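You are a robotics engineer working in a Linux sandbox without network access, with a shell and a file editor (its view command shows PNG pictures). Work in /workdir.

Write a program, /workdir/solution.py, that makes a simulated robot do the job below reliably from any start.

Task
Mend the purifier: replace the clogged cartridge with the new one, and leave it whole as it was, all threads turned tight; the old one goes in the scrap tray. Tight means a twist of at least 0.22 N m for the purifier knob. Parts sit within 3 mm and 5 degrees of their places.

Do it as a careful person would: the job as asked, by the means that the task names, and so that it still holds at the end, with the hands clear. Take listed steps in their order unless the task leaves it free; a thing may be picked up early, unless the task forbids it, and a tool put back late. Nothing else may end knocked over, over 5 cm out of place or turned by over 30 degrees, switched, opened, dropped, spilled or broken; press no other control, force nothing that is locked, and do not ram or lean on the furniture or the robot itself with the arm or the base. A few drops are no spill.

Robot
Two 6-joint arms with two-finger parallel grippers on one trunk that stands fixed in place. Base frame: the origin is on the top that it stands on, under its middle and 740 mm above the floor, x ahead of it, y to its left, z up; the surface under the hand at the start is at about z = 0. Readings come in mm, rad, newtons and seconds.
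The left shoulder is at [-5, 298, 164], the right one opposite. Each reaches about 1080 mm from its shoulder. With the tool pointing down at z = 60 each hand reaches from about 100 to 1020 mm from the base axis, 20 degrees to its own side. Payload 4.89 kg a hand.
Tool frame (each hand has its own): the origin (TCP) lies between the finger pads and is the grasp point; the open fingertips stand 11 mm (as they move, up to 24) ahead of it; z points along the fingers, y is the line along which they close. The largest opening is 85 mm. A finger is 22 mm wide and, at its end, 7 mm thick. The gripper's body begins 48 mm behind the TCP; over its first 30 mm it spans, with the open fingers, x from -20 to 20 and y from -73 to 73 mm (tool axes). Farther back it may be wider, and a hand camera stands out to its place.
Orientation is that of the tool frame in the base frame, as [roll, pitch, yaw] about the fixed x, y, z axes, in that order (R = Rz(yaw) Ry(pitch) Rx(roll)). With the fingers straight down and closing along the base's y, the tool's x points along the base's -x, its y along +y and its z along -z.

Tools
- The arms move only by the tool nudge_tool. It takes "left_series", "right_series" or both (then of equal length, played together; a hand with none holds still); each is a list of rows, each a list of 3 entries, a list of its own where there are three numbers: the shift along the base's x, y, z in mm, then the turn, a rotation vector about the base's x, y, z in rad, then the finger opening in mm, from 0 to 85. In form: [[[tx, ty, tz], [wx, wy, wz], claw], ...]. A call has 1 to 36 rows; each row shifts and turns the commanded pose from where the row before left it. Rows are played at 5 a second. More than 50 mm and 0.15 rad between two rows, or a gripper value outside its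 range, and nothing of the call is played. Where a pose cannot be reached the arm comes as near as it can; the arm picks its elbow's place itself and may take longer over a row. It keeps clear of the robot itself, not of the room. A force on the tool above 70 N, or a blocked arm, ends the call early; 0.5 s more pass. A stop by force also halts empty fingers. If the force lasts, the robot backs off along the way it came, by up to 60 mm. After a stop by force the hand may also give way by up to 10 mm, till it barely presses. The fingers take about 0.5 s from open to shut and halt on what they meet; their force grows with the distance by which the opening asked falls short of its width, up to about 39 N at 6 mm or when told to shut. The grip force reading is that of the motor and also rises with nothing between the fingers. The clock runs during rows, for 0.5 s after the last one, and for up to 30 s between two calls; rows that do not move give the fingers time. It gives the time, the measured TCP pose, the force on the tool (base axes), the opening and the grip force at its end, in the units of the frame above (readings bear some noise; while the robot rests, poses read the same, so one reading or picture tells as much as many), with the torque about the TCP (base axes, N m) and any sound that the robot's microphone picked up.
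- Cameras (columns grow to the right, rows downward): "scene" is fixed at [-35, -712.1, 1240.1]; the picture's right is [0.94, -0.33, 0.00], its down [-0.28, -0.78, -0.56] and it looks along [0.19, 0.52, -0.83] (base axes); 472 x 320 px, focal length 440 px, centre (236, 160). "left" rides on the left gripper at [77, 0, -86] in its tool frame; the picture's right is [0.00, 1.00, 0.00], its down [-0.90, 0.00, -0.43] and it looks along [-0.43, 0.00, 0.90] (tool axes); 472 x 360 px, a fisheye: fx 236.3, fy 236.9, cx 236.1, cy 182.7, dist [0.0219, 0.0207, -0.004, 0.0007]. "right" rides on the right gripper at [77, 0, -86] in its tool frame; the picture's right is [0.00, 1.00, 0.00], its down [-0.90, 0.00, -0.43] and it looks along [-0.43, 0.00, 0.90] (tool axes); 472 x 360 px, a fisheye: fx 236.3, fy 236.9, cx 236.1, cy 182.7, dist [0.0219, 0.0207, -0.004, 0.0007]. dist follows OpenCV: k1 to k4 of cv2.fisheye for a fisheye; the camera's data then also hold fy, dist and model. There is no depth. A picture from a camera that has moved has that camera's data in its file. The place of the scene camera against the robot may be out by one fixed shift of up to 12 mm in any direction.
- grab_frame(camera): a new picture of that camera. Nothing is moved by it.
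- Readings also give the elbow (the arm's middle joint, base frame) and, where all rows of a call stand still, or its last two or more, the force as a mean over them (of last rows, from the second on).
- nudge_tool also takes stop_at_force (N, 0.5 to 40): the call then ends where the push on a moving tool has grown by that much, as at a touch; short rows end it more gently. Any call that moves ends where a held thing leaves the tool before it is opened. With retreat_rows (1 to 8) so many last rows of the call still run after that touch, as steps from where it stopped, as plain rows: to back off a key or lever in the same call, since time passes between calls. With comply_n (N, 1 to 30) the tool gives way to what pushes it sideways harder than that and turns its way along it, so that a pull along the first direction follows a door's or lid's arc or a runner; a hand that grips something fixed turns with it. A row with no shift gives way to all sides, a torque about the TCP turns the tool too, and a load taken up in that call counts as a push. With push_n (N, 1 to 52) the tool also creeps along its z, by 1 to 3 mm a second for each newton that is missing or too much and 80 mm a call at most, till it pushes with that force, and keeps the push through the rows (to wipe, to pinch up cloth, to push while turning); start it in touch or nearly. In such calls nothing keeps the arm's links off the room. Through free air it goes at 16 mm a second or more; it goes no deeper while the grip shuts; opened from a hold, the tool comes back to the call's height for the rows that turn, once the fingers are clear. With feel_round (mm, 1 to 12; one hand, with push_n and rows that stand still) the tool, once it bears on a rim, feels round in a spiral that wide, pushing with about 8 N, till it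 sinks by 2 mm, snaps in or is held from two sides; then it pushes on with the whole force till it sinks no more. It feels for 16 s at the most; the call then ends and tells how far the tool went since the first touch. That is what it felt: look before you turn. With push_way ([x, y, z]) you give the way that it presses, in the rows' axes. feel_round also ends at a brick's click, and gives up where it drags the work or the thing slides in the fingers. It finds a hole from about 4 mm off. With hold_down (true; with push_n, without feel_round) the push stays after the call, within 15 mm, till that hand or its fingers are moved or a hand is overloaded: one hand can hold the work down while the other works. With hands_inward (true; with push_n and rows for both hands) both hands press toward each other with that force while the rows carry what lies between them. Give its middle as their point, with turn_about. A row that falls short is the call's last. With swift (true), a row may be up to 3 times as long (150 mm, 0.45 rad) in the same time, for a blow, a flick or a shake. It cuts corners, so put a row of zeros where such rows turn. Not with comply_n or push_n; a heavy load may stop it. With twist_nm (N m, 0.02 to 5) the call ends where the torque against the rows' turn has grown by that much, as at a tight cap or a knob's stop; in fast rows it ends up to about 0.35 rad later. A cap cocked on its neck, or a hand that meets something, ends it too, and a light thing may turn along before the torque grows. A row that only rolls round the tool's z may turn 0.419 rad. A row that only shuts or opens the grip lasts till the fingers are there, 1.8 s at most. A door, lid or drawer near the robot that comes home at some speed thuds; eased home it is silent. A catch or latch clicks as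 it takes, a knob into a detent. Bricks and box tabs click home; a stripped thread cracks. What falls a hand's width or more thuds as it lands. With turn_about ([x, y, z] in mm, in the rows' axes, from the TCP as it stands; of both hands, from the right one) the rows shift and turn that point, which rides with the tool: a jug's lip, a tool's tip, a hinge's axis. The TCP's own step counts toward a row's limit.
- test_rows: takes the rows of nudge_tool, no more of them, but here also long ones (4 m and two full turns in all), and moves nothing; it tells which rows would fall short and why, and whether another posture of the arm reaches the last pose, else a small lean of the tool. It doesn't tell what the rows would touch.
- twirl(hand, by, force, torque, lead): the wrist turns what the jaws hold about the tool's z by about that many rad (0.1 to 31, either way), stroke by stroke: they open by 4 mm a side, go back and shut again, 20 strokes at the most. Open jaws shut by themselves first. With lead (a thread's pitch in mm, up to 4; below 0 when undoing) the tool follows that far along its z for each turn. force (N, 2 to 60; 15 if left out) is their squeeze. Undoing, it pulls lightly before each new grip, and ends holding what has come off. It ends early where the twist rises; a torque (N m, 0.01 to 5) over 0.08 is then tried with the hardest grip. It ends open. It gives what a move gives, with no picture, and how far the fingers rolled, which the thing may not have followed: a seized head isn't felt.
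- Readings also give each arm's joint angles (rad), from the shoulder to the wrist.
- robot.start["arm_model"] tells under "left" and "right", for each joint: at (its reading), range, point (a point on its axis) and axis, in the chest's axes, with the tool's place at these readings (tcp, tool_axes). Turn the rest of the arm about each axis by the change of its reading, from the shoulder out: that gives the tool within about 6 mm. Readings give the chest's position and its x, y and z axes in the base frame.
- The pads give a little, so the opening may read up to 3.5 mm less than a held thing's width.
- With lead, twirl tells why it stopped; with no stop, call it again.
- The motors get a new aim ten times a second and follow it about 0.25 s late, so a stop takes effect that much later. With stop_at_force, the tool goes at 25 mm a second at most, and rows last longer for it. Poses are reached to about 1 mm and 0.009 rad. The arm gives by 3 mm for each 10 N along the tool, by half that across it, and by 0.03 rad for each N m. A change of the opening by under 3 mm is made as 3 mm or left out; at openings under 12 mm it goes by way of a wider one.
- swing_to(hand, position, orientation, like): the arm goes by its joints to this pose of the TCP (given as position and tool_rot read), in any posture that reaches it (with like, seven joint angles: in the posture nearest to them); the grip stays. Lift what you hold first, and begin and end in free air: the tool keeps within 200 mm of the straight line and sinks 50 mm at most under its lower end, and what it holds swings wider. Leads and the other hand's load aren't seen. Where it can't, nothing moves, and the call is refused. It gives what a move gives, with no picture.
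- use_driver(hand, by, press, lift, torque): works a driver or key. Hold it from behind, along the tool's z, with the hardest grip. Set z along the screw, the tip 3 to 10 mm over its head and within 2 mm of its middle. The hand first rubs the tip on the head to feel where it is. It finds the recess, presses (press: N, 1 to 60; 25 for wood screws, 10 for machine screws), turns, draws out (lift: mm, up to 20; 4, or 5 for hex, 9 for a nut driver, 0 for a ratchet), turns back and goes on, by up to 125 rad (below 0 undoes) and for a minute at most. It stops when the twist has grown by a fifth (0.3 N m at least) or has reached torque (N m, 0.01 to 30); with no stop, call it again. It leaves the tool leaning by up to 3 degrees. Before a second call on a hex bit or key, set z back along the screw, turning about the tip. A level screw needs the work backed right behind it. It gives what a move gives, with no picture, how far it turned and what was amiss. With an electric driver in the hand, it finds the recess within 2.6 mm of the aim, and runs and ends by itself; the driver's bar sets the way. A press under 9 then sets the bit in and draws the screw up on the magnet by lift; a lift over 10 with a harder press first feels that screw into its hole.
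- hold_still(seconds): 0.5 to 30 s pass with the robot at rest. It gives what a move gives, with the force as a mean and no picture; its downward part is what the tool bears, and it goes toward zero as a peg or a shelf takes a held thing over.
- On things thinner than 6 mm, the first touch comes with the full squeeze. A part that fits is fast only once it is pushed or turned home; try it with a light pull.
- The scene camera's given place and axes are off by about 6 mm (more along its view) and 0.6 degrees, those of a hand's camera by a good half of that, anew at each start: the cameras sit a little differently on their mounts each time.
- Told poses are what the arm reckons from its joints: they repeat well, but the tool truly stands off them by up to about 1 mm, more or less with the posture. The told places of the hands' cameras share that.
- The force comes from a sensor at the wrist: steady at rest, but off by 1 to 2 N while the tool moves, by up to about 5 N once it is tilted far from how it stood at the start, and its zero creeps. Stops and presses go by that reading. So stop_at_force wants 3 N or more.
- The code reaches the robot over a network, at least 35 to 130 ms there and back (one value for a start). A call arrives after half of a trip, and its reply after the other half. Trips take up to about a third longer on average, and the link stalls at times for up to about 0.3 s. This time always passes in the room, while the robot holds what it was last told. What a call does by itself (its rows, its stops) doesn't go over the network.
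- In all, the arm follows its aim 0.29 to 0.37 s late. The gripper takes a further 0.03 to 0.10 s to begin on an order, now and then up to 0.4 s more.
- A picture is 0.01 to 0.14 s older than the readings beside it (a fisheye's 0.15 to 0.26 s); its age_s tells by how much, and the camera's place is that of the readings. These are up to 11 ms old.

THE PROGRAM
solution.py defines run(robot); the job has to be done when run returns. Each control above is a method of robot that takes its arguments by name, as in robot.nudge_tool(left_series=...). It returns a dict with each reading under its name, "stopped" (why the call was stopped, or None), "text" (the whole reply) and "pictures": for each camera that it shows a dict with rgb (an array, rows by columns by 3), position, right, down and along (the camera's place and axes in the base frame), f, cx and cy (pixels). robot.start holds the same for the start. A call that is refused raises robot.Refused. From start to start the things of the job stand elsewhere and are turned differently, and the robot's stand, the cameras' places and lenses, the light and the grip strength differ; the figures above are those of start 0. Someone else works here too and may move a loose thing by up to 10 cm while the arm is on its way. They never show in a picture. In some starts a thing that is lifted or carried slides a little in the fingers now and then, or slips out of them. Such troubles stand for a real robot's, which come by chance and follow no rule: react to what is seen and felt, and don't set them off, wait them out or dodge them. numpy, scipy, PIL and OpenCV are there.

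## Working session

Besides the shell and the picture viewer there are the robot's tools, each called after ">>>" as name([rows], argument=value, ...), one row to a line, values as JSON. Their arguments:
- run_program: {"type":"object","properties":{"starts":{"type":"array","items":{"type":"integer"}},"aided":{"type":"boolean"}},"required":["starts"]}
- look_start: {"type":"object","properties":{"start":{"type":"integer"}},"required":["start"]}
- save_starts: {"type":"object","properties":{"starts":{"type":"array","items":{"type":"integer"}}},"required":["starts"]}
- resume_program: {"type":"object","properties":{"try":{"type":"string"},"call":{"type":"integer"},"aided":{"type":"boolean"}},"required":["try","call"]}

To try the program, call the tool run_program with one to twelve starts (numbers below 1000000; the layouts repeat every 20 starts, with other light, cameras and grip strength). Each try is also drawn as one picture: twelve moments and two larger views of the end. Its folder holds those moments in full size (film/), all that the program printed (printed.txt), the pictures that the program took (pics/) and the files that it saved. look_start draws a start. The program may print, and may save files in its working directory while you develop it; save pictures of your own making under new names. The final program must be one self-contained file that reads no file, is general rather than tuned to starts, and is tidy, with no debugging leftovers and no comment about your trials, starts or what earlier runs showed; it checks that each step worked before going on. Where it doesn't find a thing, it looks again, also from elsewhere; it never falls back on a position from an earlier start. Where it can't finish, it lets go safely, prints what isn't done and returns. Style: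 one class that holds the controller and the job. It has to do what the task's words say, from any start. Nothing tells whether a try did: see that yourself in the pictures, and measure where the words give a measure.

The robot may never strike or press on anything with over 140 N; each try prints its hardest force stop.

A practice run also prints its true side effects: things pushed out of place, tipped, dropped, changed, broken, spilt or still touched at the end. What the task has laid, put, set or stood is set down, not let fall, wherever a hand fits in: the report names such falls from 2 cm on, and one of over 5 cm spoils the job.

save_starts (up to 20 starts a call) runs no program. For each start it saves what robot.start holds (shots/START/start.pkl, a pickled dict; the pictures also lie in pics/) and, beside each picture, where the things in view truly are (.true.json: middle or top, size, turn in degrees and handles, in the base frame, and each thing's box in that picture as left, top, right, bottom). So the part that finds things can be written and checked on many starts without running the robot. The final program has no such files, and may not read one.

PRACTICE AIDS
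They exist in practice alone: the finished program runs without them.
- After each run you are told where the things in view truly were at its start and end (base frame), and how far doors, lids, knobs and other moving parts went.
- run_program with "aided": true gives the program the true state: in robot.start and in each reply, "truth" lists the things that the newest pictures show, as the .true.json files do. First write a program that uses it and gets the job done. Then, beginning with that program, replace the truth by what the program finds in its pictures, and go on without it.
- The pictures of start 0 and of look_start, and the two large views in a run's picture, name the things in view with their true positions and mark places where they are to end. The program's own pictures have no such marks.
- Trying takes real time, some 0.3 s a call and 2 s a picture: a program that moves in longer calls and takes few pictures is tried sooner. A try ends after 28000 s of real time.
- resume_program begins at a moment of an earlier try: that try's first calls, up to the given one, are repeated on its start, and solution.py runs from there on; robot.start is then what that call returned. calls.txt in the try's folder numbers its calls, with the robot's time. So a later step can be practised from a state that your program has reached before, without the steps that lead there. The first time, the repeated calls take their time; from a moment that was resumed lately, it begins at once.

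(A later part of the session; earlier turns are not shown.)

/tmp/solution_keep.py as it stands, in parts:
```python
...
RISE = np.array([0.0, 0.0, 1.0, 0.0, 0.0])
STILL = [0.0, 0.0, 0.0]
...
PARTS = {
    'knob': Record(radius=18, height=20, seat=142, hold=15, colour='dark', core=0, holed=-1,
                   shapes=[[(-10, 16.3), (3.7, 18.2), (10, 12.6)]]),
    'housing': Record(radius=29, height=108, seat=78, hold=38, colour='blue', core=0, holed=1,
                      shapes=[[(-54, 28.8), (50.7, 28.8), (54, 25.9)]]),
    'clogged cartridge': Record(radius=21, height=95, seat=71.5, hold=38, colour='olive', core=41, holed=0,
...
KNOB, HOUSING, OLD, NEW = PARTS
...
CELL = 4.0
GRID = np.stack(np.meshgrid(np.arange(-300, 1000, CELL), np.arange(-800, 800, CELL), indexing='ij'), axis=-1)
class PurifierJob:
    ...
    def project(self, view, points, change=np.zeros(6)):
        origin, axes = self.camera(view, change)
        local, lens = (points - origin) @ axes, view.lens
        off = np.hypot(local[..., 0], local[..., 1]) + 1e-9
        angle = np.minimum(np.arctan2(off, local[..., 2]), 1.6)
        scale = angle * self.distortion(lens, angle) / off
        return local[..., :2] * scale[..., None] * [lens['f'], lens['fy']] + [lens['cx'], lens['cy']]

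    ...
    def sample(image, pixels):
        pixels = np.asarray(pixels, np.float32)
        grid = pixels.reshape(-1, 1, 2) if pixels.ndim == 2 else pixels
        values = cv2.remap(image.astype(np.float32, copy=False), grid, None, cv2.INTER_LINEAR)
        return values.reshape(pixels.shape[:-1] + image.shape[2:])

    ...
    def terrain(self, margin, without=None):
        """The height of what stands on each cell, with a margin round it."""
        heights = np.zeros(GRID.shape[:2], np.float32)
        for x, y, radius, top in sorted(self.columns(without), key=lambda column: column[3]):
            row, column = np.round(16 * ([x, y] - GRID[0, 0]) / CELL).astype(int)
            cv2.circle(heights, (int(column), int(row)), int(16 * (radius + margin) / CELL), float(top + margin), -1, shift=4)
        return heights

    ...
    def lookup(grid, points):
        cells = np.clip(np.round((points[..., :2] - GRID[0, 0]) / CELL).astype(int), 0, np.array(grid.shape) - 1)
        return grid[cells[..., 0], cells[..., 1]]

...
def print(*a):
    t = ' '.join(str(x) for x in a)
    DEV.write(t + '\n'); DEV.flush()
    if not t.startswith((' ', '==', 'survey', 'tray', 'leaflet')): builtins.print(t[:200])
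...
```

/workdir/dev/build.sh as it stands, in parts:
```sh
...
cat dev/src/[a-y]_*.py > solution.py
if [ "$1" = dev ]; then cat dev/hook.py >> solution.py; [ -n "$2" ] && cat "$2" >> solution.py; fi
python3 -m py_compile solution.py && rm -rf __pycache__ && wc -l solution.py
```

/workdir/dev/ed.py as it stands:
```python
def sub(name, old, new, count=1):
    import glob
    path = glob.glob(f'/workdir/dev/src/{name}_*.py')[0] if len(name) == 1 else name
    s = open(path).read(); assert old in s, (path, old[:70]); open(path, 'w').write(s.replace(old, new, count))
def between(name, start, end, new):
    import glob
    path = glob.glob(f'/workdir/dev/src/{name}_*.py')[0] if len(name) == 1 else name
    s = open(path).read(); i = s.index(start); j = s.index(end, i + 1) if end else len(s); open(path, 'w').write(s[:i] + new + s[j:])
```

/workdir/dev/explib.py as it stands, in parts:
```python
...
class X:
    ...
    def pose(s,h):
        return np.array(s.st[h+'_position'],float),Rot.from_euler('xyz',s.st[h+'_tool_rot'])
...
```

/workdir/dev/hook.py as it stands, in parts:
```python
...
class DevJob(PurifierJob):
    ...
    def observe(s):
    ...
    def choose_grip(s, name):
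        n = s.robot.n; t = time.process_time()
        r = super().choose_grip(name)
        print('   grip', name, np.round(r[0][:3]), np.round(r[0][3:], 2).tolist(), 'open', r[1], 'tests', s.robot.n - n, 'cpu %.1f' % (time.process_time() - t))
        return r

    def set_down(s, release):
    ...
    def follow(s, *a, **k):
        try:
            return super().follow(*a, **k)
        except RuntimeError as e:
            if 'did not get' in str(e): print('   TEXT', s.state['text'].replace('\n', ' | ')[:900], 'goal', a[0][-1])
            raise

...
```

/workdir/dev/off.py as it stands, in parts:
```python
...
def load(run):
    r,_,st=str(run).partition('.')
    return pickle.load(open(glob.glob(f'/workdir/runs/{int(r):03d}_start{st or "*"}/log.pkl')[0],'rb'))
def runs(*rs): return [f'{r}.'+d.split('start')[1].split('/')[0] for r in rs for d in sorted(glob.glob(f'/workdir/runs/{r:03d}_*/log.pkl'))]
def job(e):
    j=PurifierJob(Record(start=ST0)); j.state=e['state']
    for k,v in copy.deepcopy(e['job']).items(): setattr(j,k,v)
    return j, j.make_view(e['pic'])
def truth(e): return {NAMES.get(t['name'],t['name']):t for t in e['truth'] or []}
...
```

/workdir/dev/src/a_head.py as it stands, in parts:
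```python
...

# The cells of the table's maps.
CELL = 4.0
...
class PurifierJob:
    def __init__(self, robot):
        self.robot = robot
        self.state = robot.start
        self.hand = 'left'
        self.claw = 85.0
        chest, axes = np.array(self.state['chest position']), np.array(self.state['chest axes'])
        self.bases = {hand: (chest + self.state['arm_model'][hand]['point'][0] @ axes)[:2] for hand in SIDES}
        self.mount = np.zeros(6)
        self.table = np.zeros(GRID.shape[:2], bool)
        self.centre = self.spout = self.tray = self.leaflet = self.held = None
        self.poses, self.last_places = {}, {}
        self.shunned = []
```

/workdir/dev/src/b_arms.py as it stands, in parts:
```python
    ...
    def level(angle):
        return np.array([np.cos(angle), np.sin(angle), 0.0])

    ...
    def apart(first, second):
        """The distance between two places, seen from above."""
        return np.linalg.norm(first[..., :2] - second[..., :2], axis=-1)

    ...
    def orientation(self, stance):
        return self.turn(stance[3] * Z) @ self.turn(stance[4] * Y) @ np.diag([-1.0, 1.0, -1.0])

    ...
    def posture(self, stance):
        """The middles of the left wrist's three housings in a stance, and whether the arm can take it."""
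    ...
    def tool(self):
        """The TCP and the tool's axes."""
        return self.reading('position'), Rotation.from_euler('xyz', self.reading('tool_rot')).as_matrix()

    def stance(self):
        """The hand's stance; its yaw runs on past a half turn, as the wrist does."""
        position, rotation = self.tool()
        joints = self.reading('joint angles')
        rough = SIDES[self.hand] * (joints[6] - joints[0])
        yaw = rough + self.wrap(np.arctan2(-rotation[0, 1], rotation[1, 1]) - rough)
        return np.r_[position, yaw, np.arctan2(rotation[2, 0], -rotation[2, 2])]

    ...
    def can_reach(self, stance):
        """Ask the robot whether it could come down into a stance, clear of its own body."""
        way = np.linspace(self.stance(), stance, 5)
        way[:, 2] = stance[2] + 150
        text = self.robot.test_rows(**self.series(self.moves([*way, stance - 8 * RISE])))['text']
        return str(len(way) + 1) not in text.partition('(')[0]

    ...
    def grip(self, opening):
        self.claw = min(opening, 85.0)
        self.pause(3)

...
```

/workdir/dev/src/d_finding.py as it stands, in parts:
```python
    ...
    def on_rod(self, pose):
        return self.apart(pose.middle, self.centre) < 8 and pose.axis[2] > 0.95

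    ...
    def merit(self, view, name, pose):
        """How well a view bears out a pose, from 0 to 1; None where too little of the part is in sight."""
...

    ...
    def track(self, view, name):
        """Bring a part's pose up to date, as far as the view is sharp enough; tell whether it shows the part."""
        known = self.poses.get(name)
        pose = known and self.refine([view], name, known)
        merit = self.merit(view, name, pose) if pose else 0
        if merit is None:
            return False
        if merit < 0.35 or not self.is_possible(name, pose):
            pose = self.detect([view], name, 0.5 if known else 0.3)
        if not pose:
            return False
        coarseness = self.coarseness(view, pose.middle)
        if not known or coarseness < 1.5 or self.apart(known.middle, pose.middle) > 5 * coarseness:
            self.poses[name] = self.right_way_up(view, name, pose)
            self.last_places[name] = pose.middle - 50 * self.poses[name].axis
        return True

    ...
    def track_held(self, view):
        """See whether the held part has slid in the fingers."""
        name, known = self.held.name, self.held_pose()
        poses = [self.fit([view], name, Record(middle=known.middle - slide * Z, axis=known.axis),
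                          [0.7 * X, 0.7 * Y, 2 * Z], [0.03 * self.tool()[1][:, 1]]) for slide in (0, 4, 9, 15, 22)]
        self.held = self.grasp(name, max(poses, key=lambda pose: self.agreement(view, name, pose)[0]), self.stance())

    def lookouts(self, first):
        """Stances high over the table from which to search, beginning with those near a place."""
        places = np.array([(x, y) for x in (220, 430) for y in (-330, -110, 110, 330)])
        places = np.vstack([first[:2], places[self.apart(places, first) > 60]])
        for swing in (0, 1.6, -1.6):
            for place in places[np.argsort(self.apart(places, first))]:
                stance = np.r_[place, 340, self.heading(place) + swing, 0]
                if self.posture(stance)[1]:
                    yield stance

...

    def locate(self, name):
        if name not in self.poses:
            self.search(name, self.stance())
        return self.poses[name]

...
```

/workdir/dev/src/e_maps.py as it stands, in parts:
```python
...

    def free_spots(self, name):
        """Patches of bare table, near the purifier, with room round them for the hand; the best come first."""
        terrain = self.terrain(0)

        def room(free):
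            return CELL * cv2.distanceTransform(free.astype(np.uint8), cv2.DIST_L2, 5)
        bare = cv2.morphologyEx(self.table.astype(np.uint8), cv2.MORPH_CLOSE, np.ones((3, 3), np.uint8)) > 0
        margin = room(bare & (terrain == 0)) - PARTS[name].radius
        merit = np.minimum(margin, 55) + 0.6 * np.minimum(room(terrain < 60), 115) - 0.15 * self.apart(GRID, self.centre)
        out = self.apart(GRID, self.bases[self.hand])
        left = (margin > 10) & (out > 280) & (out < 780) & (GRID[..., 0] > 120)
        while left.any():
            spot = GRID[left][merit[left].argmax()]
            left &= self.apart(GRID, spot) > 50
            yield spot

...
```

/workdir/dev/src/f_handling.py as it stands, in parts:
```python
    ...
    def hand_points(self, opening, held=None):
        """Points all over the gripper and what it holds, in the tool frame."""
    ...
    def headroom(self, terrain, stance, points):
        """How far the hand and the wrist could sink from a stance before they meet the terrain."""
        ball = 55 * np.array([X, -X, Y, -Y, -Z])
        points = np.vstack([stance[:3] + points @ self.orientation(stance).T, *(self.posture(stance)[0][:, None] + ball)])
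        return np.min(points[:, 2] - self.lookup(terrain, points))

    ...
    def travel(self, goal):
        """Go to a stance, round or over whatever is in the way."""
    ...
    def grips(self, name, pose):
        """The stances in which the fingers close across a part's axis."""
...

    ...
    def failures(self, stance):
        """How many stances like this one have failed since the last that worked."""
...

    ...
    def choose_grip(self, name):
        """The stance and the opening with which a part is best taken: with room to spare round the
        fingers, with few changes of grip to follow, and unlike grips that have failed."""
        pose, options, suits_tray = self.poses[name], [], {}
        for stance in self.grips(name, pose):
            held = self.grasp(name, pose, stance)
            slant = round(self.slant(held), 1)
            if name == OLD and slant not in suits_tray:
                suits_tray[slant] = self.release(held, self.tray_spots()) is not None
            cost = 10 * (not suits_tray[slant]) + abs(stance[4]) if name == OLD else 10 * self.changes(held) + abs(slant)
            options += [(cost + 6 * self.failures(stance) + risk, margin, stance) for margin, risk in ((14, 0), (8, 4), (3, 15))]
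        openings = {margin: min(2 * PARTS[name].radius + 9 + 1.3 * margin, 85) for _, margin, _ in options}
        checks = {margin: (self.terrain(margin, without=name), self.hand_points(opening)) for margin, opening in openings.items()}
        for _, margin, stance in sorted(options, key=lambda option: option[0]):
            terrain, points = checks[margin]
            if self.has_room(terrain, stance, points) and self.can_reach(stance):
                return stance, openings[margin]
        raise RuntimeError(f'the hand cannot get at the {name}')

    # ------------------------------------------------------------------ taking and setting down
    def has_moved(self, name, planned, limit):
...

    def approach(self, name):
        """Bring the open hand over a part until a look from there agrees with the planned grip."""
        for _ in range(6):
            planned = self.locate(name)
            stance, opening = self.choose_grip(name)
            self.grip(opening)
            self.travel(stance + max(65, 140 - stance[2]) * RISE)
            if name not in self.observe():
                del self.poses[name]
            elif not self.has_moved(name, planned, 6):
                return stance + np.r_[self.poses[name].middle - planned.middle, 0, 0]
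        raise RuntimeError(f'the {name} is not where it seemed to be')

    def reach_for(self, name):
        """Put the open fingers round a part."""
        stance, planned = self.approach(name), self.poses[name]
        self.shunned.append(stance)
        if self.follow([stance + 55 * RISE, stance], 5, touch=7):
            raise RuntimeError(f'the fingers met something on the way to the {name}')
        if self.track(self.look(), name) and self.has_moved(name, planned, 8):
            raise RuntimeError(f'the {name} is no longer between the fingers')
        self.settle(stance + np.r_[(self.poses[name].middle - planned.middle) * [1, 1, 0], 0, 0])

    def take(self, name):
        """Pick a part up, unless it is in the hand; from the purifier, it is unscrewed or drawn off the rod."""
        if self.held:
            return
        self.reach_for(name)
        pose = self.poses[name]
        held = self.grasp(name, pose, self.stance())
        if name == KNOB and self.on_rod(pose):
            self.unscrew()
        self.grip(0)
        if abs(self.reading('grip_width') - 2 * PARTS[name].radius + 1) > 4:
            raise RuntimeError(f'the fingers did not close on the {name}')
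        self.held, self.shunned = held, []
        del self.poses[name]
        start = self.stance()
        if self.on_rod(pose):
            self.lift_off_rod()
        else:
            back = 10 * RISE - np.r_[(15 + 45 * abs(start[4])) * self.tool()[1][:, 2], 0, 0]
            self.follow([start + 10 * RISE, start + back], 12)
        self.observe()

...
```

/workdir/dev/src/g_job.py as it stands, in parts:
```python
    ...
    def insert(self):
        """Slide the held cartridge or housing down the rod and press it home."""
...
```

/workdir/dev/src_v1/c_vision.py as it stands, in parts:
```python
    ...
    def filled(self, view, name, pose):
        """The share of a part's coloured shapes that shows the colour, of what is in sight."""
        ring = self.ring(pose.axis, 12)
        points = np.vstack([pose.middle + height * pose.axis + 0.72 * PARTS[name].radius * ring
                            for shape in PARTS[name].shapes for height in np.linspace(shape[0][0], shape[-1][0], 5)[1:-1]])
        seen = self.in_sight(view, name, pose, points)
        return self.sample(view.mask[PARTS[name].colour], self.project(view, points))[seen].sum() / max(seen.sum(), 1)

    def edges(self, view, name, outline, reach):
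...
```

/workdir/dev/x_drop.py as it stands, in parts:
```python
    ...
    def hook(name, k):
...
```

```bash
cd /workdir; cat > /tmp/e.py <<'E'
import sys; sys.path.insert(0,'dev')
from ed import *
between('b','''    def posture(self, stance):''','''    @staticmethod
    def hand_boxes''','''    def posture(self, stance):
        """Points along the left arm in a stance, from the wrist to the elbow, and whether the arm can take it."""
        base, forward = self.bases['left'], self.orientation(stance)[:, 2]
        wrist = stance[:3] - 242 * forward
        heading = self.heading(wrist)
        ahead, across = self.level(heading), self.level(heading + np.pi / 2)
        link = np.cross(forward, across)
        bend = wrist - 100 * link / np.linalg.norm(link)
        out, up = (bend[:2] - base) @ ahead[:2], bend[2] - 164
        span = np.clip(np.hypot(out, up), 205, 805)
        lift = np.arctan2(up, out) + np.arccos((425 ** 2 + span ** 2 - 392 ** 2) / (2 * 425 * span))
        elbow = np.r_[base, 164] + 425 * (np.cos(lift) * ahead + np.sin(lift) * Z)
        arm = np.vstack([wrist, np.linspace(bend, bend + 127 * across, 3)[:2], np.linspace(bend + 127 * across, elbow, 9)])
        in_range = out > 20 and 205 < span < 805 and abs(stance[3] - heading) < 2.85 - abs(stance[4]) / 2
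        off_walls = arm[:, 1].max() < base[1] + 85 and arm[:, 0].max() < 660
        shoulder_free = all((pose.middle[:2] - base) @ ahead[:2] > 95 for pose in self.poses.values()
                            if pose.middle[2] > 40 and self.apart(pose.middle, base) < 250)
        return arm, in_range and off_walls and shoulder_free

''')
E
python3 /tmp/e.py; cat > /tmp/a.py <<'E'
import sys; sys.path.insert(0,'dev')
from off import *
L=load('20.22')
for i,st in ((63,[233.2,-231.7,50.2,-.17,-.8]),(64,[226.1,-232.2,62.8,-3.33,.8]),(67,[238,-228,23.4,-.18,-.55])):
    j,v=job(L[i]); st=np.array(st); arm,ok=j.posture(st); print(ok,np.round(arm[:8]).tolist())
    print('elbow told',L[i]['state']['left_elbow'],'model',j.posture(j.stance())[0][-1])
    for m in (0,3,14):
        T=j.terrain(m,without=KNOB); ball=55*np.array([X,-X,Y,-Y,-Z]); P=arm[:,None]+ball
        print(m,np.round((P[...,2]-j.lookup(T,P)).min(1)))
print(j.centre,j.spout)
# core test
vals={OLD:[],NEW:[]}
for r in runs(17,20):
    for e in load(r):
        if e['job']['centre'] is None: continue
        T=truth(e); j=None
        for n in (OLD,NEW):
            p=e['job']['poses'].get(n); t=T.get(n)
            if p is None or t is None or np.linalg.norm(p.middle-t['centre'])>4: continue
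            if j is None: j,v=job(e)
            if j.merit(v,n,p) is None: continue
            b=j.sample(v.mask['wood'],j.project(v,p.middle+np.linspace(-30,30,7)[:,None]*p.axis)).mean(); vals[n].append(b)
            if b>0.3: print(r,n,round(float(b),2),p.middle,j.stance())
for n in vals: print(n,len(vals[n]),np.percentile(vals[n],[50,90,99,100]))
E
python3 /tmp/a.py | tail -40
```

```text
20.25 new cartridge 0.71 [ 166.35 -201.15   47.5 ] [285.5 -81.  175.1  -0.9   0. ]
20.25 new cartridge 0.86 [ 166.35 -201.15   47.5 ] [284.6 -79.8 110.4  -0.9  -0. ]
20.25 new cartridge 0.58 [ 166.35 -201.15   47.5 ] [283.5 -79.  240.   -0.9   0. ]
20.25 new cartridge 0.71 [ 166.35 -201.15   47.5 ] [429.1  109.9  340.    -0.41  -0.  ]
20.25 new cartridge 0.65 [ 166.35 -201.15   47.5 ] [261.9  38.6 151.   -0.9  -0. ]
20.26 new cartridge 0.56 [ 203.51 -167.07   47.5 ] [283.   -28.9  222.1   -0.83   0.  ]
20.26 new cartridge 0.43 [ 204.25 -168.19   47.5 ] [283.2  -28.3  180.2   -0.84  -0.  ]
20.26 new cartridge 0.71 [ 204.25 -168.19   47.5 ] [283.5  -29.4  115.5   -0.84  -0.  ]
20.26 new cartridge 0.57 [ 204.25 -168.19   47.5 ] [283.2  -28.9  246.4   -0.84   0.  ]
20.26 new cartridge 0.86 [ 204.53 -168.16   47.5 ] [281.4  -26.3  172.4   -0.83  -0.31]
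20.26 new cartridge 0.86 [ 204.53 -168.16   47.5 ] [281.5  -26.1  108.3   -0.84  -0.3 ]
20.26 new cartridge 0.71 [ 204.53 -168.16   47.5 ] [278.9  -24.9  240.2   -0.83  -0.3 ]
20.28 new cartridge 0.86 [ 186.32 -399.53   47.5 ] [ 284.9  -129.2   222.1    -0.95   -0.  ]
20.28 new cartridge 0.86 [ 186.32 -399.53   47.5 ] [ 285.1  -129.2   245.6    -0.95    0.  ]
20.28 new cartridge 0.34 [ 186.32 -399.53   47.5 ] [ 283.4  -127.3   240.5    -0.95    0.01]
20.28 new cartridge 0.57 [ 186.32 -399.53   47.5 ] [ 188.8  -396.7   147.7    -2.53   -0.3 ]
20.28 new cartridge 0.86 [ 186.76 -399.95   47.5 ] [ 189.4  -398.1    84.1    -2.52   -0.3 ]
20.29 new cartridge 0.84 [ 138.75 -232.32   47.5 ] [285.9  -31.5  222.2   -0.84   0.  ]
20.29 new cartridge 0.86 [ 138.75 -232.32   47.5 ] [285.2  -31.3  158.    -0.84  -0.01]
20.29 new cartridge 0.86 [ 138.75 -232.32   47.5 ] [285.8  -31.6  181.8   -0.84   0.  ]
20.29 new cartridge 1.0 [ 138.75 -232.32   47.5 ] [285.9  -31.7  115.7   -0.84   0.  ]
20.29 new cartridge 0.7 [ 138.75 -232.32   47.5 ] [284.9  -30.6  339.3   -0.84  -0.  ]
20.29 new cartridge 0.8 [ 138.75 -232.32   47.5 ] [285.3  -31.3  181.2   -0.84  -0.01]
20.29 new cartridge 0.92 [ 138.75 -232.32   47.5 ] [285.7  -31.7  115.7   -0.84   0.  ]
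20.29 new cartridge 0.76 [ 138.75 -232.32   47.5 ] [285.1  -31.6  245.5   -0.84   0.01]
20.29 new cartridge 0.86 [ 138.75 -232.32   47.5 ] [283.2  -28.9  172.8   -0.83  -0.3 ]
20.29 new cartridge 1.0 [ 138.75 -232.32   47.5 ] [282.7  -28.3  107.8   -0.84  -0.3 ]
20.29 new cartridge 0.67 [ 138.75 -232.32   47.5 ] [280.7  -26.4  340.2   -0.84  -0.  ]
20.29 new cartridge 0.86 [ 138.75 -232.32   47.5 ] [283.4  -28.8  172.9   -0.84  -0.3 ]
20.29 new cartridge 1.0 [ 138.75 -232.32   47.5 ] [282.4  -28.1  108.9   -0.83  -0.3 ]
20.29 new cartridge 0.86 [ 138.75 -232.32   47.5 ] [281.4  -27.1  238.2   -0.83  -0.3 ]
20.30 new cartridge 0.71 [ 275.78 -368.25   47.5 ] [185.1  -81.   339.8   -1.06  -0.  ]
20.30 new cartridge 1.0 [ 275.78 -368.25   47.5 ] [183.9  -77.9  172.7   -1.06  -0.3 ]
20.31 new cartridge 0.71 [ 231.33 -282.52   47.5 ] [ 283.5  -128.4   246.2    -0.95    0.  ]
20.31 new cartridge 0.71 [ 231.33 -282.52   47.5 ] [ 283.3  -126.9   240.2    -0.95    0.  ]
20.31 new cartridge 0.43 [ 284.87 -128.63   72.39] [363.5   11.4   80.4    0.26   0.8 ]
20.31 new cartridge 1.0 [ 285.62 -128.56   71.98] [187.3  -11.6  119.4   -2.    -0.79]
20.31 new cartridge 1.0 [ 285.62 -128.56   71.98] [188.4  -11.4  150.3   -2.    -0.79]
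clogged cartridge 122 [0.   0.   0.38 0.71]
new cartridge 261 [0.   0.86 1.   1.  ]
```

```bash
cd /workdir; sed -i 's/if p is None or t is None or/if p is None or t is None or abs(p.axis[2])>0.5 or/; s/for r in runs(17,20)/for r in runs(13,14,15,16,17,20)/' /tmp/a.py; python3 /tmp/a.py 2>&1| tail -40
```

```text
True [[62.0, -202.0, 219.0], [42.0, -111.0, 182.0], [104.0, -98.0, 182.0], [166.0, -84.0, 182.0], [160.0, -54.0, 221.0], [154.0, -24.0, 259.0], [148.0, 6.0, 298.0], [143.0, 35.0, 336.0]]
elbow told [101.0, 208.0, 529.8] model [107.78 209.81 530.25]
0 [164. 127. 127.  49. 166. 204. 243. 281. 320. 358. 397. 435.]
3 [164. 127. 127.  46. 166. 204. 243. 281. 320. 358. 397. 435.]
14 [164.  50. 127.  27.  74. 204. 243. 281. 320. 358. 397. 435.]
True [[56.0, -200.0, 231.0], [36.0, -109.0, 194.0], [98.0, -96.0, 194.0], [160.0, -82.0, 194.0], [155.0, -52.0, 232.0], [149.0, -21.0, 270.0], [143.0, 9.0, 308.0], [138.0, 40.0, 346.0]]
elbow told [101.1, 210.1, 531.0] model [108.35 211.35 531.05]
0 [176. 139. 139.  61. 177. 215. 253. 291. 329. 367. 404. 442.]
3 [176.  73. 139.  58. 177. 215. 253. 291. 329. 367. 404. 442.]
14 [176.  62. 139.  47.  85. 215. 253. 291. 329. 367. 404. 442.]
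True [[114.0, -205.0, 230.0], [85.0, -113.0, 202.0], [146.0, -95.0, 202.0], [206.0, -76.0, 202.0], [198.0, -45.0, 240.0], [189.0, -14.0, 277.0], [181.0, 17.0, 314.0], [172.0, 47.0, 351.0]]
elbow told [112.1, 231.0, 541.0] model [118.47 233.5  541.37]
0 [175. 147. 147.  14. 161. 222. 259. 296. 333. 370. 407. 444.]
3 [175. 147. 147.  11. 158. 222. 259. 296. 333. 370. 407. 444.]
14 [175. 147.  55.   0.  93. 222. 259. 296. 333. 370. 407. 444.]
[235.58 -79.05   0.  ] 6.230825429619756
20.21 clogged cartridge 0.46 [118.21 -47.81  20.86] [131.4  -23.8   28.3    1.06   0.8 ]
clogged cartridge 1 [0.46 0.46 0.46 0.46]
new cartridge 15 [0. 0. 0. 0.]
```

```bash
cd /workdir; cat > /tmp/a.py <<'E'
import sys; sys.path.insert(0,'dev')
from off import *
ims=[]
for r in runs(13,14,15,16,17,20):
    for i,e in enumerate(load(r)):
        if e['job']['centre'] is None: continue
        T=truth(e); j=None
        for n in (OLD,NEW):
            t=T.get(n)
            if t is None or (e['job']['held'] and e['job']['held'].name==n): continue
            lying=45<t['tilt']<135
            if not lying and not (n==OLD and t['centre'][2]<60 and np.random.rand()<0.06): continue
            if j is None: j,v=job(e)
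            c=np.array(t['centre'],float); px=j.project(v,c+np.array([STILL,5*X,-5*X,5*Y,-5*Y,9*X,-9*X,9*Y,-9*Y]))
            if j.sample(v.clear,px).min()<1: continue
            rgb=j.sample(cv2.GaussianBlur(v.rgb,(0,0),.7),px)
            print(r,i,n[:3],lying,np.round(rgb.mean(0)),'g/r %.2f-%.2f b/g %.2f-%.2f'%((rgb[:,1]/rgb[:,0]).min(),(rgb[:,1]/rgb[:,0]).max(),(rgb[:,2]/rgb[:,1]).min(),(rgb[:,2]/rgb[:,1]).max()),'white %.1f wood %.1f'%(j.sample(v.mask['white'],px).mean(),j.sample(v.mask['wood'],px).mean()))
E
python3 /tmp/a.py 2>&1| tail -60
```

```text
14.4 34 clo False [119.  79.  13.] g/r 0.59-1.24 b/g 0.10-0.32 white 0.0 wood 0.0
14.9 22 clo False [73. 78. 23.] g/r 0.63-1.23 b/g 0.11-0.40 white 0.0 wood 0.0
16.0 27 new True [237. 229. 205.] g/r 0.96-0.97 b/g 0.88-0.90 white 1.0 wood 0.0
16.0 28 new True [240. 231. 206.] g/r 0.96-0.97 b/g 0.88-0.89 white 1.0 wood 0.0
16.0 29 new True [21. 81. 28.] g/r 3.64-4.27 b/g 0.33-0.36 white 0.0 wood 0.0
16.0 32 new True [225. 216. 193.] g/r 0.95-0.97 b/g 0.87-0.91 white 1.0 wood 0.0
16.0 33 new True [261. 253. 229.] g/r 0.96-0.98 b/g 0.89-0.91 white 1.0 wood 0.0
16.0 34 new True [229. 222. 202.] g/r 0.96-0.98 b/g 0.90-0.92 white 1.0 wood 0.0
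16.0 64 clo False [74. 73. 25.] g/r 0.19-1.27 b/g 0.04-0.39 white 0.0 wood 0.0
16.1 39 clo False [89. 67. 15.] g/r 0.45-1.10 b/g 0.04-0.46 white 0.0 wood 0.0
16.7 30 clo False [156.  98.  19.] g/r 0.60-0.64 b/g 0.13-0.22 white 0.0 wood 0.0
16.7 34 clo False [150.  93.  18.] g/r 0.59-0.64 b/g 0.08-0.24 white 0.0 wood 0.0
16.7 44 clo False [149.  92.  16.] g/r 0.57-0.63 b/g 0.07-0.22 white 0.0 wood 0.0
16.7 59 clo False [150.  93.  18.] g/r 0.58-0.63 b/g 0.10-0.24 white 0.0 wood 0.0
16.7 64 clo False [151.  93.  18.] g/r 0.57-0.64 b/g 0.12-0.22 white 0.0 wood 0.0
16.7 70 clo False [152.  95.  17.] g/r 0.59-0.64 b/g 0.10-0.22 white 0.0 wood 0.0
16.7 75 clo False [156.  98.  19.] g/r 0.59-0.64 b/g 0.12-0.22 white 0.0 wood 0.0
17.18 30 clo False [119.  72.  12.] g/r 0.56-0.64 b/g 0.10-0.26 white 0.0 wood 0.0
20.20 22 clo False [47. 12.  2.] g/r 0.04-0.47 b/g 0.01-0.97 white 0.0 wood 0.0
20.21 24 clo True [203. 141.  65.] g/r 0.67-0.71 b/g 0.32-0.52 white 0.0 wood 0.0
20.21 25 clo True [197. 139.  69.] g/r 0.68-0.74 b/g 0.39-0.58 white 0.0 wood 0.0
20.21 26 clo True [213. 152.  80.] g/r 0.67-0.78 b/g 0.37-0.70 white 0.0 wood 0.1
20.21 33 new True [244. 233. 204.] g/r 0.95-0.96 b/g 0.86-0.88 white 1.0 wood 0.0
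20.21 34 new True [257. 246. 221.] g/r 0.95-0.96 b/g 0.89-0.91 white 1.0 wood 0.0
20.21 35 new True [230. 222. 202.] g/r 0.96-0.97 b/g 0.89-0.93 white 1.0 wood 0.0
20.21 38 new True [266. 256. 234.] g/r 0.96-0.97 b/g 0.90-0.92 white 1.0 wood 0.0
20.21 39 new True [264. 253. 227.] g/r 0.95-0.96 b/g 0.89-0.90 white 1.0 wood 0.0
20.21 40 new True [273. 263. 238.] g/r 0.96-0.96 b/g 0.89-0.92 white 1.0 wood 0.0
20.21 59 clo False [144.  92.  17.] g/r 0.61-0.76 b/g 0.14-0.25 white 0.0 wood 0.0
20.22 26 new True [251. 241. 214.] g/r 0.95-0.97 b/g 0.87-0.90 white 1.0 wood 0.0
20.22 27 new True [286. 244. 224.] g/r 0.85-0.87 b/g 0.89-0.93 white 1.0 wood 0.0
20.22 28 new True [255. 247. 223.] g/r 0.96-0.97 b/g 0.89-0.92 white 1.0 wood 0.0
20.22 31 new True [260. 252. 226.] g/r 0.96-0.97 b/g 0.89-0.90 white 1.0 wood 0.0
20.22 32 new True [255. 247. 218.] g/r 0.97-0.97 b/g 0.88-0.89 white 1.0 wood 0.0
20.22 33 new True [260. 251. 224.] g/r 0.96-0.97 b/g 0.89-0.90 white 1.0 wood 0.0
20.28 31 new True [245. 237. 209.] g/r 0.96-0.97 b/g 0.87-0.89 white 1.0 wood 0.0
20.30 23 clo True [148. 103.  52.] g/r 0.66-0.74 b/g 0.33-0.65 white 0.0 wood 0.0
```

```bash
cd /workdir; cat > /tmp/e.py <<'E'
import sys; sys.path.insert(0,'dev')
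from ed import *
sub('a','''# The cells of the table's maps.''','''# The underside of a ball as thick as the arm.
BOWL = np.array([(x, y, -np.sqrt(55 ** 2 - x ** 2 - y ** 2)) for x, y in product(range(-48, 49, 12), repeat=2) if np.hypot(x, y) < 55])

# The cells of the table's maps.''')
sub('a','''self.leaflet = self.held = None''','''self.leaflet = self.held = self.round = None''')
sub('b','''        return arm, in_range and off_walls and shoulder_free''','''        return np.vstack([arm, bend + 175 * across]), in_range and off_walls and shoulder_free''')
sub('f','''        ball = 55 * np.array([X, -X, Y, -Y, -Z])
''','')
sub('f','''[:, None] + ball)])''','''[:, None] + BOWL)])''')
sub('f','''How far the hand and the wrist could sink''','''How far the hand and the arm could sink''')
sub('c','''of what is in sight."""
        ring = self.ring(pose.axis, 12)
''','''of what is in sight.
        It is nil for a lying cartridge that would have bare table between its caps."""
        core = pose.middle + np.linspace(-0.6, 0.6, 6)[:, None] * PARTS[name].core * pose.axis
        if PARTS[name].core and abs(pose.axis[2]) < 0.5 and self.sample(view.mask['wood'], self.project(view, core)).mean() > 0.6:
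            return 0.0
        ring = self.ring(pose.axis, 12)
''')
sub('d','''        if not known or coarseness < 1.5 or''','''        if not known and coarseness > 3.5:
            return False
        if not known or coarseness < 1.5 or''')
sub('d','''[0.03 * self.tool()[1][:, 1]]) for slide in (0, 4, 9, 15, 22)]''','''[0.03 * self.tool()[1][:, 1]])
                 for slide in (0, 4, 9, 15, 22) if slide < 0.55 * self.depth(name, known.axis)]''')
between('d','''        for swing in (0, 1.6, -1.6):''','''    def locate(''','''        for swing, place in product((0, 1.6, -1.6), places[np.argsort(self.apart(places, first))]):
            stances = (np.r_[place, height, self.heading(place) + swing, 0] for height in (340, 280, 220))
            yield from islice((stance for stance in stances if self.posture(stance)[1]), 1)

    def search(self, name):
        """Look from one lookout after another until a part is seen. Until the hand has got hold of
        something, a new search goes on with the same round."""
        self.round = self.round or self.lookouts(self.stance())
        for stance in self.round:
            self.travel(stance)
            if name in self.observe():
                return
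        raise LookupError(f'the {name} is nowhere to be seen')

''')
sub('d','''self.search(name, self.stance())''','''self.search(name)''')
sub('f','''self.held, self.shunned = held, []''','''self.held, self.shunned, self.round = held, [], None''')
between('e','''    def free_spots(''','''        out = self.apart(GRID''','''    @staticmethod
    def room(free):
        """How far each cell is from the nearest that is not free."""
        return CELL * cv2.distanceTransform(free.astype(np.uint8), cv2.DIST_L2, 5)

    def free_spots(self, name):
        """Patches of bare table, near the purifier, with room round them for the hand; the best come first."""
        terrain = self.terrain(0)
        bare = cv2.morphologyEx(self.table.astype(np.uint8), cv2.MORPH_CLOSE, np.ones((3, 3), np.uint8)) > 0
        margin = self.room(bare & (terrain == 0)) - PARTS[name].radius
        merit = np.minimum(margin, 55) + 0.6 * np.minimum(self.room(terrain < 60), 115) - 0.15 * self.apart(GRID, self.centre)
''')
sub('f','''                return stance, openings[margin]
        raise RuntimeError(f'the hand cannot get at the {name}')
''','''                return Record(stance=stance, opening=openings[margin], push=None)
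        return None

    def choose_shove(self, name):
        """Where the shut fingers best come down behind a part to push it away from its neighbours."""
        pose, part, options = self.poses[name], PARTS[name], []
        terrain, points, depth = self.terrain(0, without=name), self.hand_points(0), self.depth(name, pose.axis)
        room = np.minimum(self.room(terrain < pose.middle[2] - depth + 10), 70)
        for yaw, side in product(np.arctan2(pose.axis[1], pose.axis[0]) + np.arange(-4, 5) * np.pi / 2, (1, -1)):
            way = side * self.level(yaw + np.pi / 2)
            behind = 11 + (part.height / 2 if abs(pose.axis @ way) > 0.7 else 0.85 * part.radius)
            stance = np.r_[pose.middle - behind * way + (depth - 0.45 * part.radius + 25) * Z, yaw, 0]
            push = np.r_[60 * way, 0, 0]
            if all(self.posture(stance + change)[1] for change in (0, push, 100 * RISE)):
                headroom = min(self.headroom(terrain, stance + share * push, points) for share in (0, 0.3, 0.6, 1))
                ahead = self.lookup(room, pose.middle + np.linspace(20, 50 + behind, 6)[:, None] * way)
                if headroom > -18 and ahead.min() > 0.4 * part.radius:
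                    options.append((25 * self.failures(stance) - ahead.mean() - min(headroom, 0), stance, push))
        return next((Record(stance=stance, opening=85, push=push) for _, stance, push
                     in sorted(options, key=lambda option: option[0]) if self.can_reach(stance)), None)
''')
between('f','''    def approach(''','''    def reach_for(''','''    def shove(self, name, stance, push):
        self.shunned.append(stance)
        self.grip(0)
        self.follow([stance + 15 * RISE], 5, touch=4) or self.follow([stance], 1.5, touch=3)
        self.follow([self.stance() + RISE + push], 4, touch=10)
        self.follow([self.stance() + 70 * RISE], 20)
        self.poses[name].middle = self.poses[name].middle + push[:3]

    def approach(self, name):
        """Bring the open hand over a part until a look from there agrees with the planned grip.
        A part that the fingers cannot get round is first pushed clear."""
        for _ in range(8):
            planned = self.locate(name)
            plan = self.choose_grip(name) or not self.on_rod(planned) and self.choose_shove(name)
            if not plan:
                del self.poses[name]
                raise RuntimeError(f'the hand cannot get at the {name}')
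            self.grip(plan.opening)
            self.travel(plan.stance + max(65, 140 - plan.stance[2]) * RISE)
            if name not in self.observe():
                del self.poses[name]
            elif not self.has_moved(name, planned, 6):
                stance = plan.stance + np.r_[self.poses[name].middle - planned.middle, 0, 0]
                if plan.push is None:
                    return stance
                self.shove(name, stance, plan.push)
        raise RuntimeError(f'the {name} is not where it seemed to be')

''')
sub('dev/hook.py','''        print('   grip', name, np.round(r[0][:3]), np.round(r[0][3:], 2).tolist(), 'open', r[1], 'tests', s.robot.n - n, 'cpu %.1f' % (time.process_time() - t))
        return r
''','''        print('   grip', name, r and (np.round(r.stance[:3]).tolist(), np.round(r.stance[3:], 2).tolist(), r.opening), 'tests', s.robot.n - n, 'cpu %.1f' % (time.process_time() - t))
        return r

    def shove(s, name, stance, push):
        print('SHOVE', name, stance, push[:2])
        return super().shove(name, stance, push)
''')
E
python3 /tmp/e.py; cat > /tmp/a.py <<'E'
import sys; sys.path.insert(0,'dev')
from off import *
import time
PurifierJob.can_reach=lambda s,x:True
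for r,n in (('20.24',KNOB),('20.28',NEW),('20.29',KNOB),('20.30',OLD),('20.30',KNOB)):
    L=load(r); j,v=job(L[-1]); 
    for m in PARTS: j.track(v,m)
    p=j.poses.get(n); print(r,n,p,truth(L[-1]).get(n))
    if p:
        t=time.time(); print('  grip',j.choose_grip(n),time.time()-t); t=time.time(); print('  shove',j.choose_shove(n),time.time()-t)
L=load('20.22')
for i,st in ((63,[233.2,-231.7,50.2,-.17,-.8]),(64,[226.1,-232.2,62.8,-3.33,.8]),(67,[238,-228,23.4,-.18,-.55])):
    j,v=job(L[i]); print([j.headroom(j.terrain(m,without=KNOB),np.array(st),np.array([[0,0,-50.]])) for m in (0,3,8)])
E
python3 /tmp/a.py
```

```text
20.24 knob namespace(middle=array([ 450.09, -161.19,   10.  ]), axis=array([0., 0., 1.])) {'name': 'purifier knob', 'centre': [448.0, -162.0, 13.0], 'size': [36.0, 36.0, 20.0], 'yaw': 12.0, 'tilt': 28, 'foot_top_z': [-7.0, 33.0]}
  grip None 0.22115230560302734
  shove None 0.017642498016357422
20.28 new cartridge namespace(middle=array([144.03,   0.51,  20.63]), axis=array([ 0.75, -0.66,  0.  ])) {'name': 'new cartridge', 'centre': [144.0, 0.0, 21.0], 'size': [42.0, 42.0, 95.0], 'yaw': -132.0, 'tilt': 90, 'foot_top_z': [-6.0, 48.0]}
  grip namespace(stance=array([158.98, -12.66,  29.19,  -0.72,   0.55]), opening=69.2, push=None) 0.021697282791137695
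  shove namespace(stance=array([124.96, -21.14,  57.29,  -0.72,   0.  ]), opening=85, push=array([39.66, 45.02,  0.  ,  0.  ,  0.  ])) 0.015449047088623047
20.29 knob None None
20.30 clogged cartridge namespace(middle=array([243.45,  23.81,  21.19]), axis=array([-0.01, -1.  ,  0.03])) {'name': 'clogged cartridge', 'centre': [243.0, 25.0, 21.0], 'size': [42.0, 42.0, 95.0], 'yaw': 0.0, 'tilt': 90, 'foot_top_z': [-3.0, 45.0]}
  grip None 0.3820936679840088
  shove None 0.017535924911499023
20.30 knob namespace(middle=array([454.59, 229.2 ,  17.99]), axis=array([-0.11,  0.99, -0.  ])) {'name': 'purifier knob', 'centre': [455.0, 230.0, 17.0], 'size': [36.0, 36.0, 20.0], 'yaw': 160.0, 'tilt': 88, 'foot_top_z': [-7.0, 41.0]}
  grip None 0.04418802261352539
  shove None 0.015547752380371094
[np.float64(-6.662638486389426), np.float64(-11.13959507639268), np.float64(-20.327170551036772)]
[np.float64(6.298635478478616), np.float64(2.2633481156755124), np.float64(-4.213608474327742)]
[np.float64(14.483884897879733), np.float64(8.971640945073375), np.float64(1.1426676335945558)]
```

```bash
cd /workdir; cat > /tmp/a.py <<'E'
import sys; sys.path.insert(0,'dev')
from off import *
PurifierJob.can_reach=lambda s,x:True
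def worst(j,T,st,pts):
    P=np.vstack([st[:3]+pts@j.orientation(st).T,*(j.posture(st)[0][:,None]+BOWL)]); d=P[:,2]-j.lookup(T,P); k=d.argmin()
    return round(float(d[k])), ('hand',np.round(pts[k])) if k<len(pts) else 'arm', np.round(P[k])
for r,n in (('20.24',KNOB),('20.30',OLD),('20.30',KNOB)):
    L=load(r); j,v=job(L[-1]); 
    for m in PARTS: j.track(v,m)
    pose=j.poses[n]; part=PARTS[n]; print(r,n,pose,j.leaflet.place,j.leaflet.axes[:,0],j.centre)
    T=j.terrain(3,without=n); pts=j.hand_points(2*part.radius+13)
    res=sorted([(worst(j,T,st,pts),st,j.posture(st)[1]) for st in j.grips(n,pose)],key=lambda a:-a[0][0])
    for a in res[:5]: print('   ',a)
    T=j.terrain(0,without=n); pts=j.hand_points(0); depth=j.depth(n,pose.axis); room=j.room(T<pose.middle[2]-depth+10)
    for yaw,side in product(np.arctan2(pose.axis[1], pose.axis[0]) + np.arange(-4, 5) * np.pi / 2, (1, -1)):
        way = side * j.level(yaw + np.pi / 2); behind = 11 + (part.height / 2 if abs(pose.axis @ way) > 0.7 else 0.85 * part.radius)
        st = np.r_[pose.middle - behind * way + (depth - 0.45 * part.radius + 25) * Z, yaw, 0]
        if j.posture(st)[1]: print('   shove',way,round(yaw,1),[worst(j,T,st+s*np.r_[60*way,0,0],pts) for s in (0,1)],j.lookup(room, pose.middle + np.linspace(20, 50 + behind, 6)[:, None] * way).round())
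E
python3 /tmp/a.py | sed 's/array//g; s/np.float64//g' | cut -c1-250
```

```text
20.24 knob namespace(middle=([ 450.09, -161.19,   10.  ]), axis=([0., 0., 1.])) [460.  28.] [1. 0.] [ 234.56 -128.69    0.  ]
    ((-24, ('hand', ([ 0., 24., 22.])), ([ 454., -186.,    7.])), ([ 447.14, -161.25,   27.13,   -3.12,    0.3 ]), True)
    ((-27, ('hand', ([-11.,  24.,  22.])), ([ 461., -136.,    3.])), ([ 450.09, -161.19,   25.  ,    0.02,    0.  ]), True)
    ((-27, ('hand', ([-11.,  24.,  22.])), ([ 457., -137.,    3.])), ([ 453.05, -161.13,   27.13,    0.02,    0.3 ]), True)
    ((-33, ('hand', ([ -40.,   -7., -138.])), ([ 339., -156.,  123.])), ([ 444.87, -161.29,   27.06,   -3.12,    0.55]), True)
    ((-37, ('hand', ([-18.,  48., -16.])), ([ 486., -120.,   38.])), ([ 452.96, -161.9 ,   27.13,   -0.24,    0.3 ]), True)
   shove [ 0. -1.  0.] -3.1 [(-17, ('hand', ([ 86., -16., -83.])), ([ 536., -119.,  120.])), (-17, ('hand', ([ 86., -16., -83.])), ([ 536., -179.,  120.]))] [ 4.  6. 14. 26. 38. 46.]
   shove [-0.  1. -0.] -3.1 [(-17, ('hand', ([ 86., -16., -83.])), ([ 536., -171.,  120.])), (-17, ('hand', ([ 86., -16., -83.])), ([ 536., -111.,  120.]))] [4. 4. 4. 4. 4. 4.]
   shove [1. 0. 0.] -1.6 [(12, ('hand', ([-11.,   0.,  25.])), ([ 424., -172.,   12.])), (-59, ('hand', ([-11.,   8.,  25.])), ([ 492., -172.,   12.]))] [0. 0. 0. 0. 0. 0.]
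   shove [-1. -0. -0.] -1.6 [(-39, ('hand', ([-11.,  14.,   5.])), ([ 490., -172.,   32.])), (12, ('hand', ([-11.,   0.,  25.])), ([ 416., -172.,   12.]))] [24. 36. 48. 58. 46. 34.]
   shove [0. 1. 0.] 0.0 [(-15, ('hand', ([-11.,   0.,  25.])), ([ 461., -187.,   12.])), (-15, ('hand', ([-11.,   0.,  25.])), ([ 461., -127.,   12.]))] [4. 4. 4. 4. 4. 4.]
   shove [-0. -1. -0.] 0.0 [(-15, ('hand', ([-11.,   0.,  25.])), ([ 461., -135.,   12.])), (-15, ('hand', ([-11.,   8.,  25.])), ([ 461., -187.,   12.]))] [ 4.  6. 14. 26. 38. 46.]
   shove [-1.  0.  0.] 1.6 [(-39, ('hand', ([-11., -14.,   5.])), ([ 490., -150.,   32.])), (12, ('hand', ([-11.,   0.,  25.])), ([ 416., -150.,   12.]))] [24. 36. 48. 58. 46. 34.]
   shove [ 1. -0. -0.] 1.6 [(12, ('hand', ([-11.,   0.,  25.])), ([ 424., -150.,   12.])), (-59, ('hand', ([-11.,  -8.,  25.])), ([ 492., -150.,   12.]))] [0. 0. 0. 0. 0. 0.]
20.30 clogged cartridge namespace(middle=([243.45,  23.81,  21.19]), axis=([-0.01, -1.  ,  0.03])) [444.   8.] [1. 0.] [185.38 -80.8    0.  ]
    ((-100, ('hand', ([-11.,  28.,  20.])), ([271.,  12.,  11.])), ([243.45,  23.07,  31.21,  -7.86,   0.  ]), np.False_)
    ((-100, ('hand', ([-11., -36.,  20.])), ([279.,  34.,  11.])), ([243.45,  23.07,  31.21,  -4.72,   0.  ]), np.False_)
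    ((-100, ('hand', ([-11.,  28.,  20.])), ([271.,  12.,  11.])), ([243.45,  23.07,  31.21,  -1.58,   0.  ]), True)
    ((-100, ('hand', ([-11., -36.,  20.])), ([279.,  34.,  11.])), ([243.45,  23.07,  31.21,   1.56,   0.  ]), True)
    ((-100, ('hand', ([-11.,  28.,  20.])), ([271.,  12.,  11.])), ([243.45,  23.07,  31.21,   4.7 ,   0.  ]), np.False_)
   shove [-0.01 -1.    0.  ] -3.2 [(13, ('hand', ([ 20.,  50., -62.])), ([264.,  32., 121.])), (-5, ('hand', ([ 19., -10., -44.])), ([263.,  32., 103.]))] [29. 26. 11.  4.  0.  0.]
   shove [ 0.01  1.   -0.  ] -3.2 [(-22, ('hand', ([ 40.,  48., -72.])), ([282., -83., 131.])), (-5, ('hand', ([ 19., -10., -44.])), ([263.,  35., 103.]))] [21. 26. 36. 20.  0.  8.]
   shove [ 1.   -0.01  0.  ] -1.6 [(13, ('hand', ([  7.,  50., -62.])), ([265.,  30., 121.])), (-74, ('hand', ([-11.,   0.,  25.])), ([275.,  13.,  34.]))] [4. 0. 0. 0. 0. 4.]
   shove [-1.    0.01 -0.  ] -1.6 [(-74, ('hand', ([ 0.,  0., 25.])), ([272.,  24.,  34.])), (13, ('hand', ([  7.,  50., -62.])), ([263.,  30., 121.]))] [42. 44. 42. 40. 41. 43.]
   shove [0.01 1.   0.  ] -0.0 [(-22, ('hand', ([-40., -48., -72.])), ([282., -83., 131.])), (-5, ('hand', ([-19.,  10., -44.])), ([263.,  35., 103.]))] [21. 26. 36. 20.  0.  8.]
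   shove [-0.01 -1.   -0.  ] -0.0 [(13, ('hand', ([-20., -50., -62.])), ([264.,  32., 121.])), (-5, ('hand', ([-19.,  10., -44.])), ([263.,  32., 103.]))] [29. 26. 11.  4.  0.  0.]
   shove [-1.    0.01  0.  ] 1.6 [(-74, ('hand', ([-11.,   0.,  25.])), ([272.,  35.,  34.])), (13, ('hand', ([-20., -63., -62.])), ([275.,  44., 121.]))] [42. 44. 42. 40. 41. 43.]
   shove [ 1.   -0.01 -0.  ] 1.6 [(13, ('hand', ([-20., -63., -62.])), ([278.,  43., 121.])), (-74, ('hand', ([-11.,   0.,  25.])), ([275.,  35.,  34.]))] [4. 0. 0. 0. 0. 4.]
20.30 knob namespace(middle=([454.59, 229.2 ,  17.99]), axis=([-0.11,  0.99, -0.  ])) [444.   8.] [1. 0.] [185.38 -80.8    0.  ]
    ((-78, ('hand', ([-11.,  32.,  22.])), ([488., 220.,  18.])), ([453.43, 239.88,  25.26,  -1.46,  -0.8 ]), True)
    ((-78, ('hand', ([-11.,  32.,  22.])), ([488., 220.,  18.])), ([453.43, 239.88,  25.26,   4.82,  -0.8 ]), np.False_)
    ((-78, ('hand', ([ 11., -32.,  22.])), ([488., 220.,  18.])), ([453.43, 239.88,  25.26,  -4.6 ,   0.8 ]), np.False_)
    ((-78, ('hand', ([ 11., -32.,  22.])), ([488., 220.,  18.])), ([453.43, 239.88,  25.26,   1.68,   0.8 ]), True)
    ((-78, ('hand', ([ 11., -32.,  22.])), ([488., 220.,  18.])), ([453.43, 239.88,  25.26,   7.96,   0.8 ]), np.False_)
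   shove [-0.11  0.99 -0.  ] -3.0 [(-45, ('hand', ([ 98.,  -5., -83.])), ([554., 224., 136.])), (28, ('hand', ([-11.,   0.,  25.])), ([439., 267.,  28.]))] [16. 28. 36. 49. 57. 69.]
   shove [0.99 0.11 0.  ] -1.5 [(17, ('hand', ([-18.,  24., -13.])), ([454., 211.,  66.])), (-67, ('hand', ([-11.,  14.,   5.])), ([503., 223.,  48.]))] [4. 0. 4. 8. 6. 4.]
   shove [-0.99 -0.11 -0.  ] -1.5 [(-65, ('hand', ([-11.,   8.,  25.])), ([490., 222.,  28.])), (28, ('hand', ([-11.,   0.,  25.])), ([422., 215.,  28.]))] [ 6. 16. 28. 40. 52. 60.]
   shove [-0.11  0.99  0.  ] 0.1 [(-21, ('hand', ([-11.,   0.,  25.])), ([468., 210.,  28.])), (28, ('hand', ([-11.,   0.,  25.])), ([461., 269.,  28.]))] [16. 28. 36. 49. 57. 69.]
   shove [ 0.11 -0.99 -0.  ] 0.1 [(17, ('hand', ([-18., -24., -13.])), ([473., 228.,  66.])), (-43, ('hand', ([-11.,  -8.,  25.])), ([471., 184.,  28.]))] [0. 0. 0. 0. 0. 0.]
   shove [-0.99 -0.11  0.  ] 1.7 [(-65, ('hand', ([11., -8., 25.])), ([490., 222.,  28.])), (28, ('hand', ([-11.,   0.,  25.])), ([420., 236.,  28.]))] [ 6. 16. 28. 40. 52. 60.]
   shove [ 0.99  0.11 -0.  ] 1.7 [(17, ('hand', ([ 18., -24., -13.])), ([454., 211.,  66.])), (-67, ('hand', ([ 11., -14.,   5.])), ([503., 223.,  48.]))] [4. 0. 4. 8. 6. 4.]
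```

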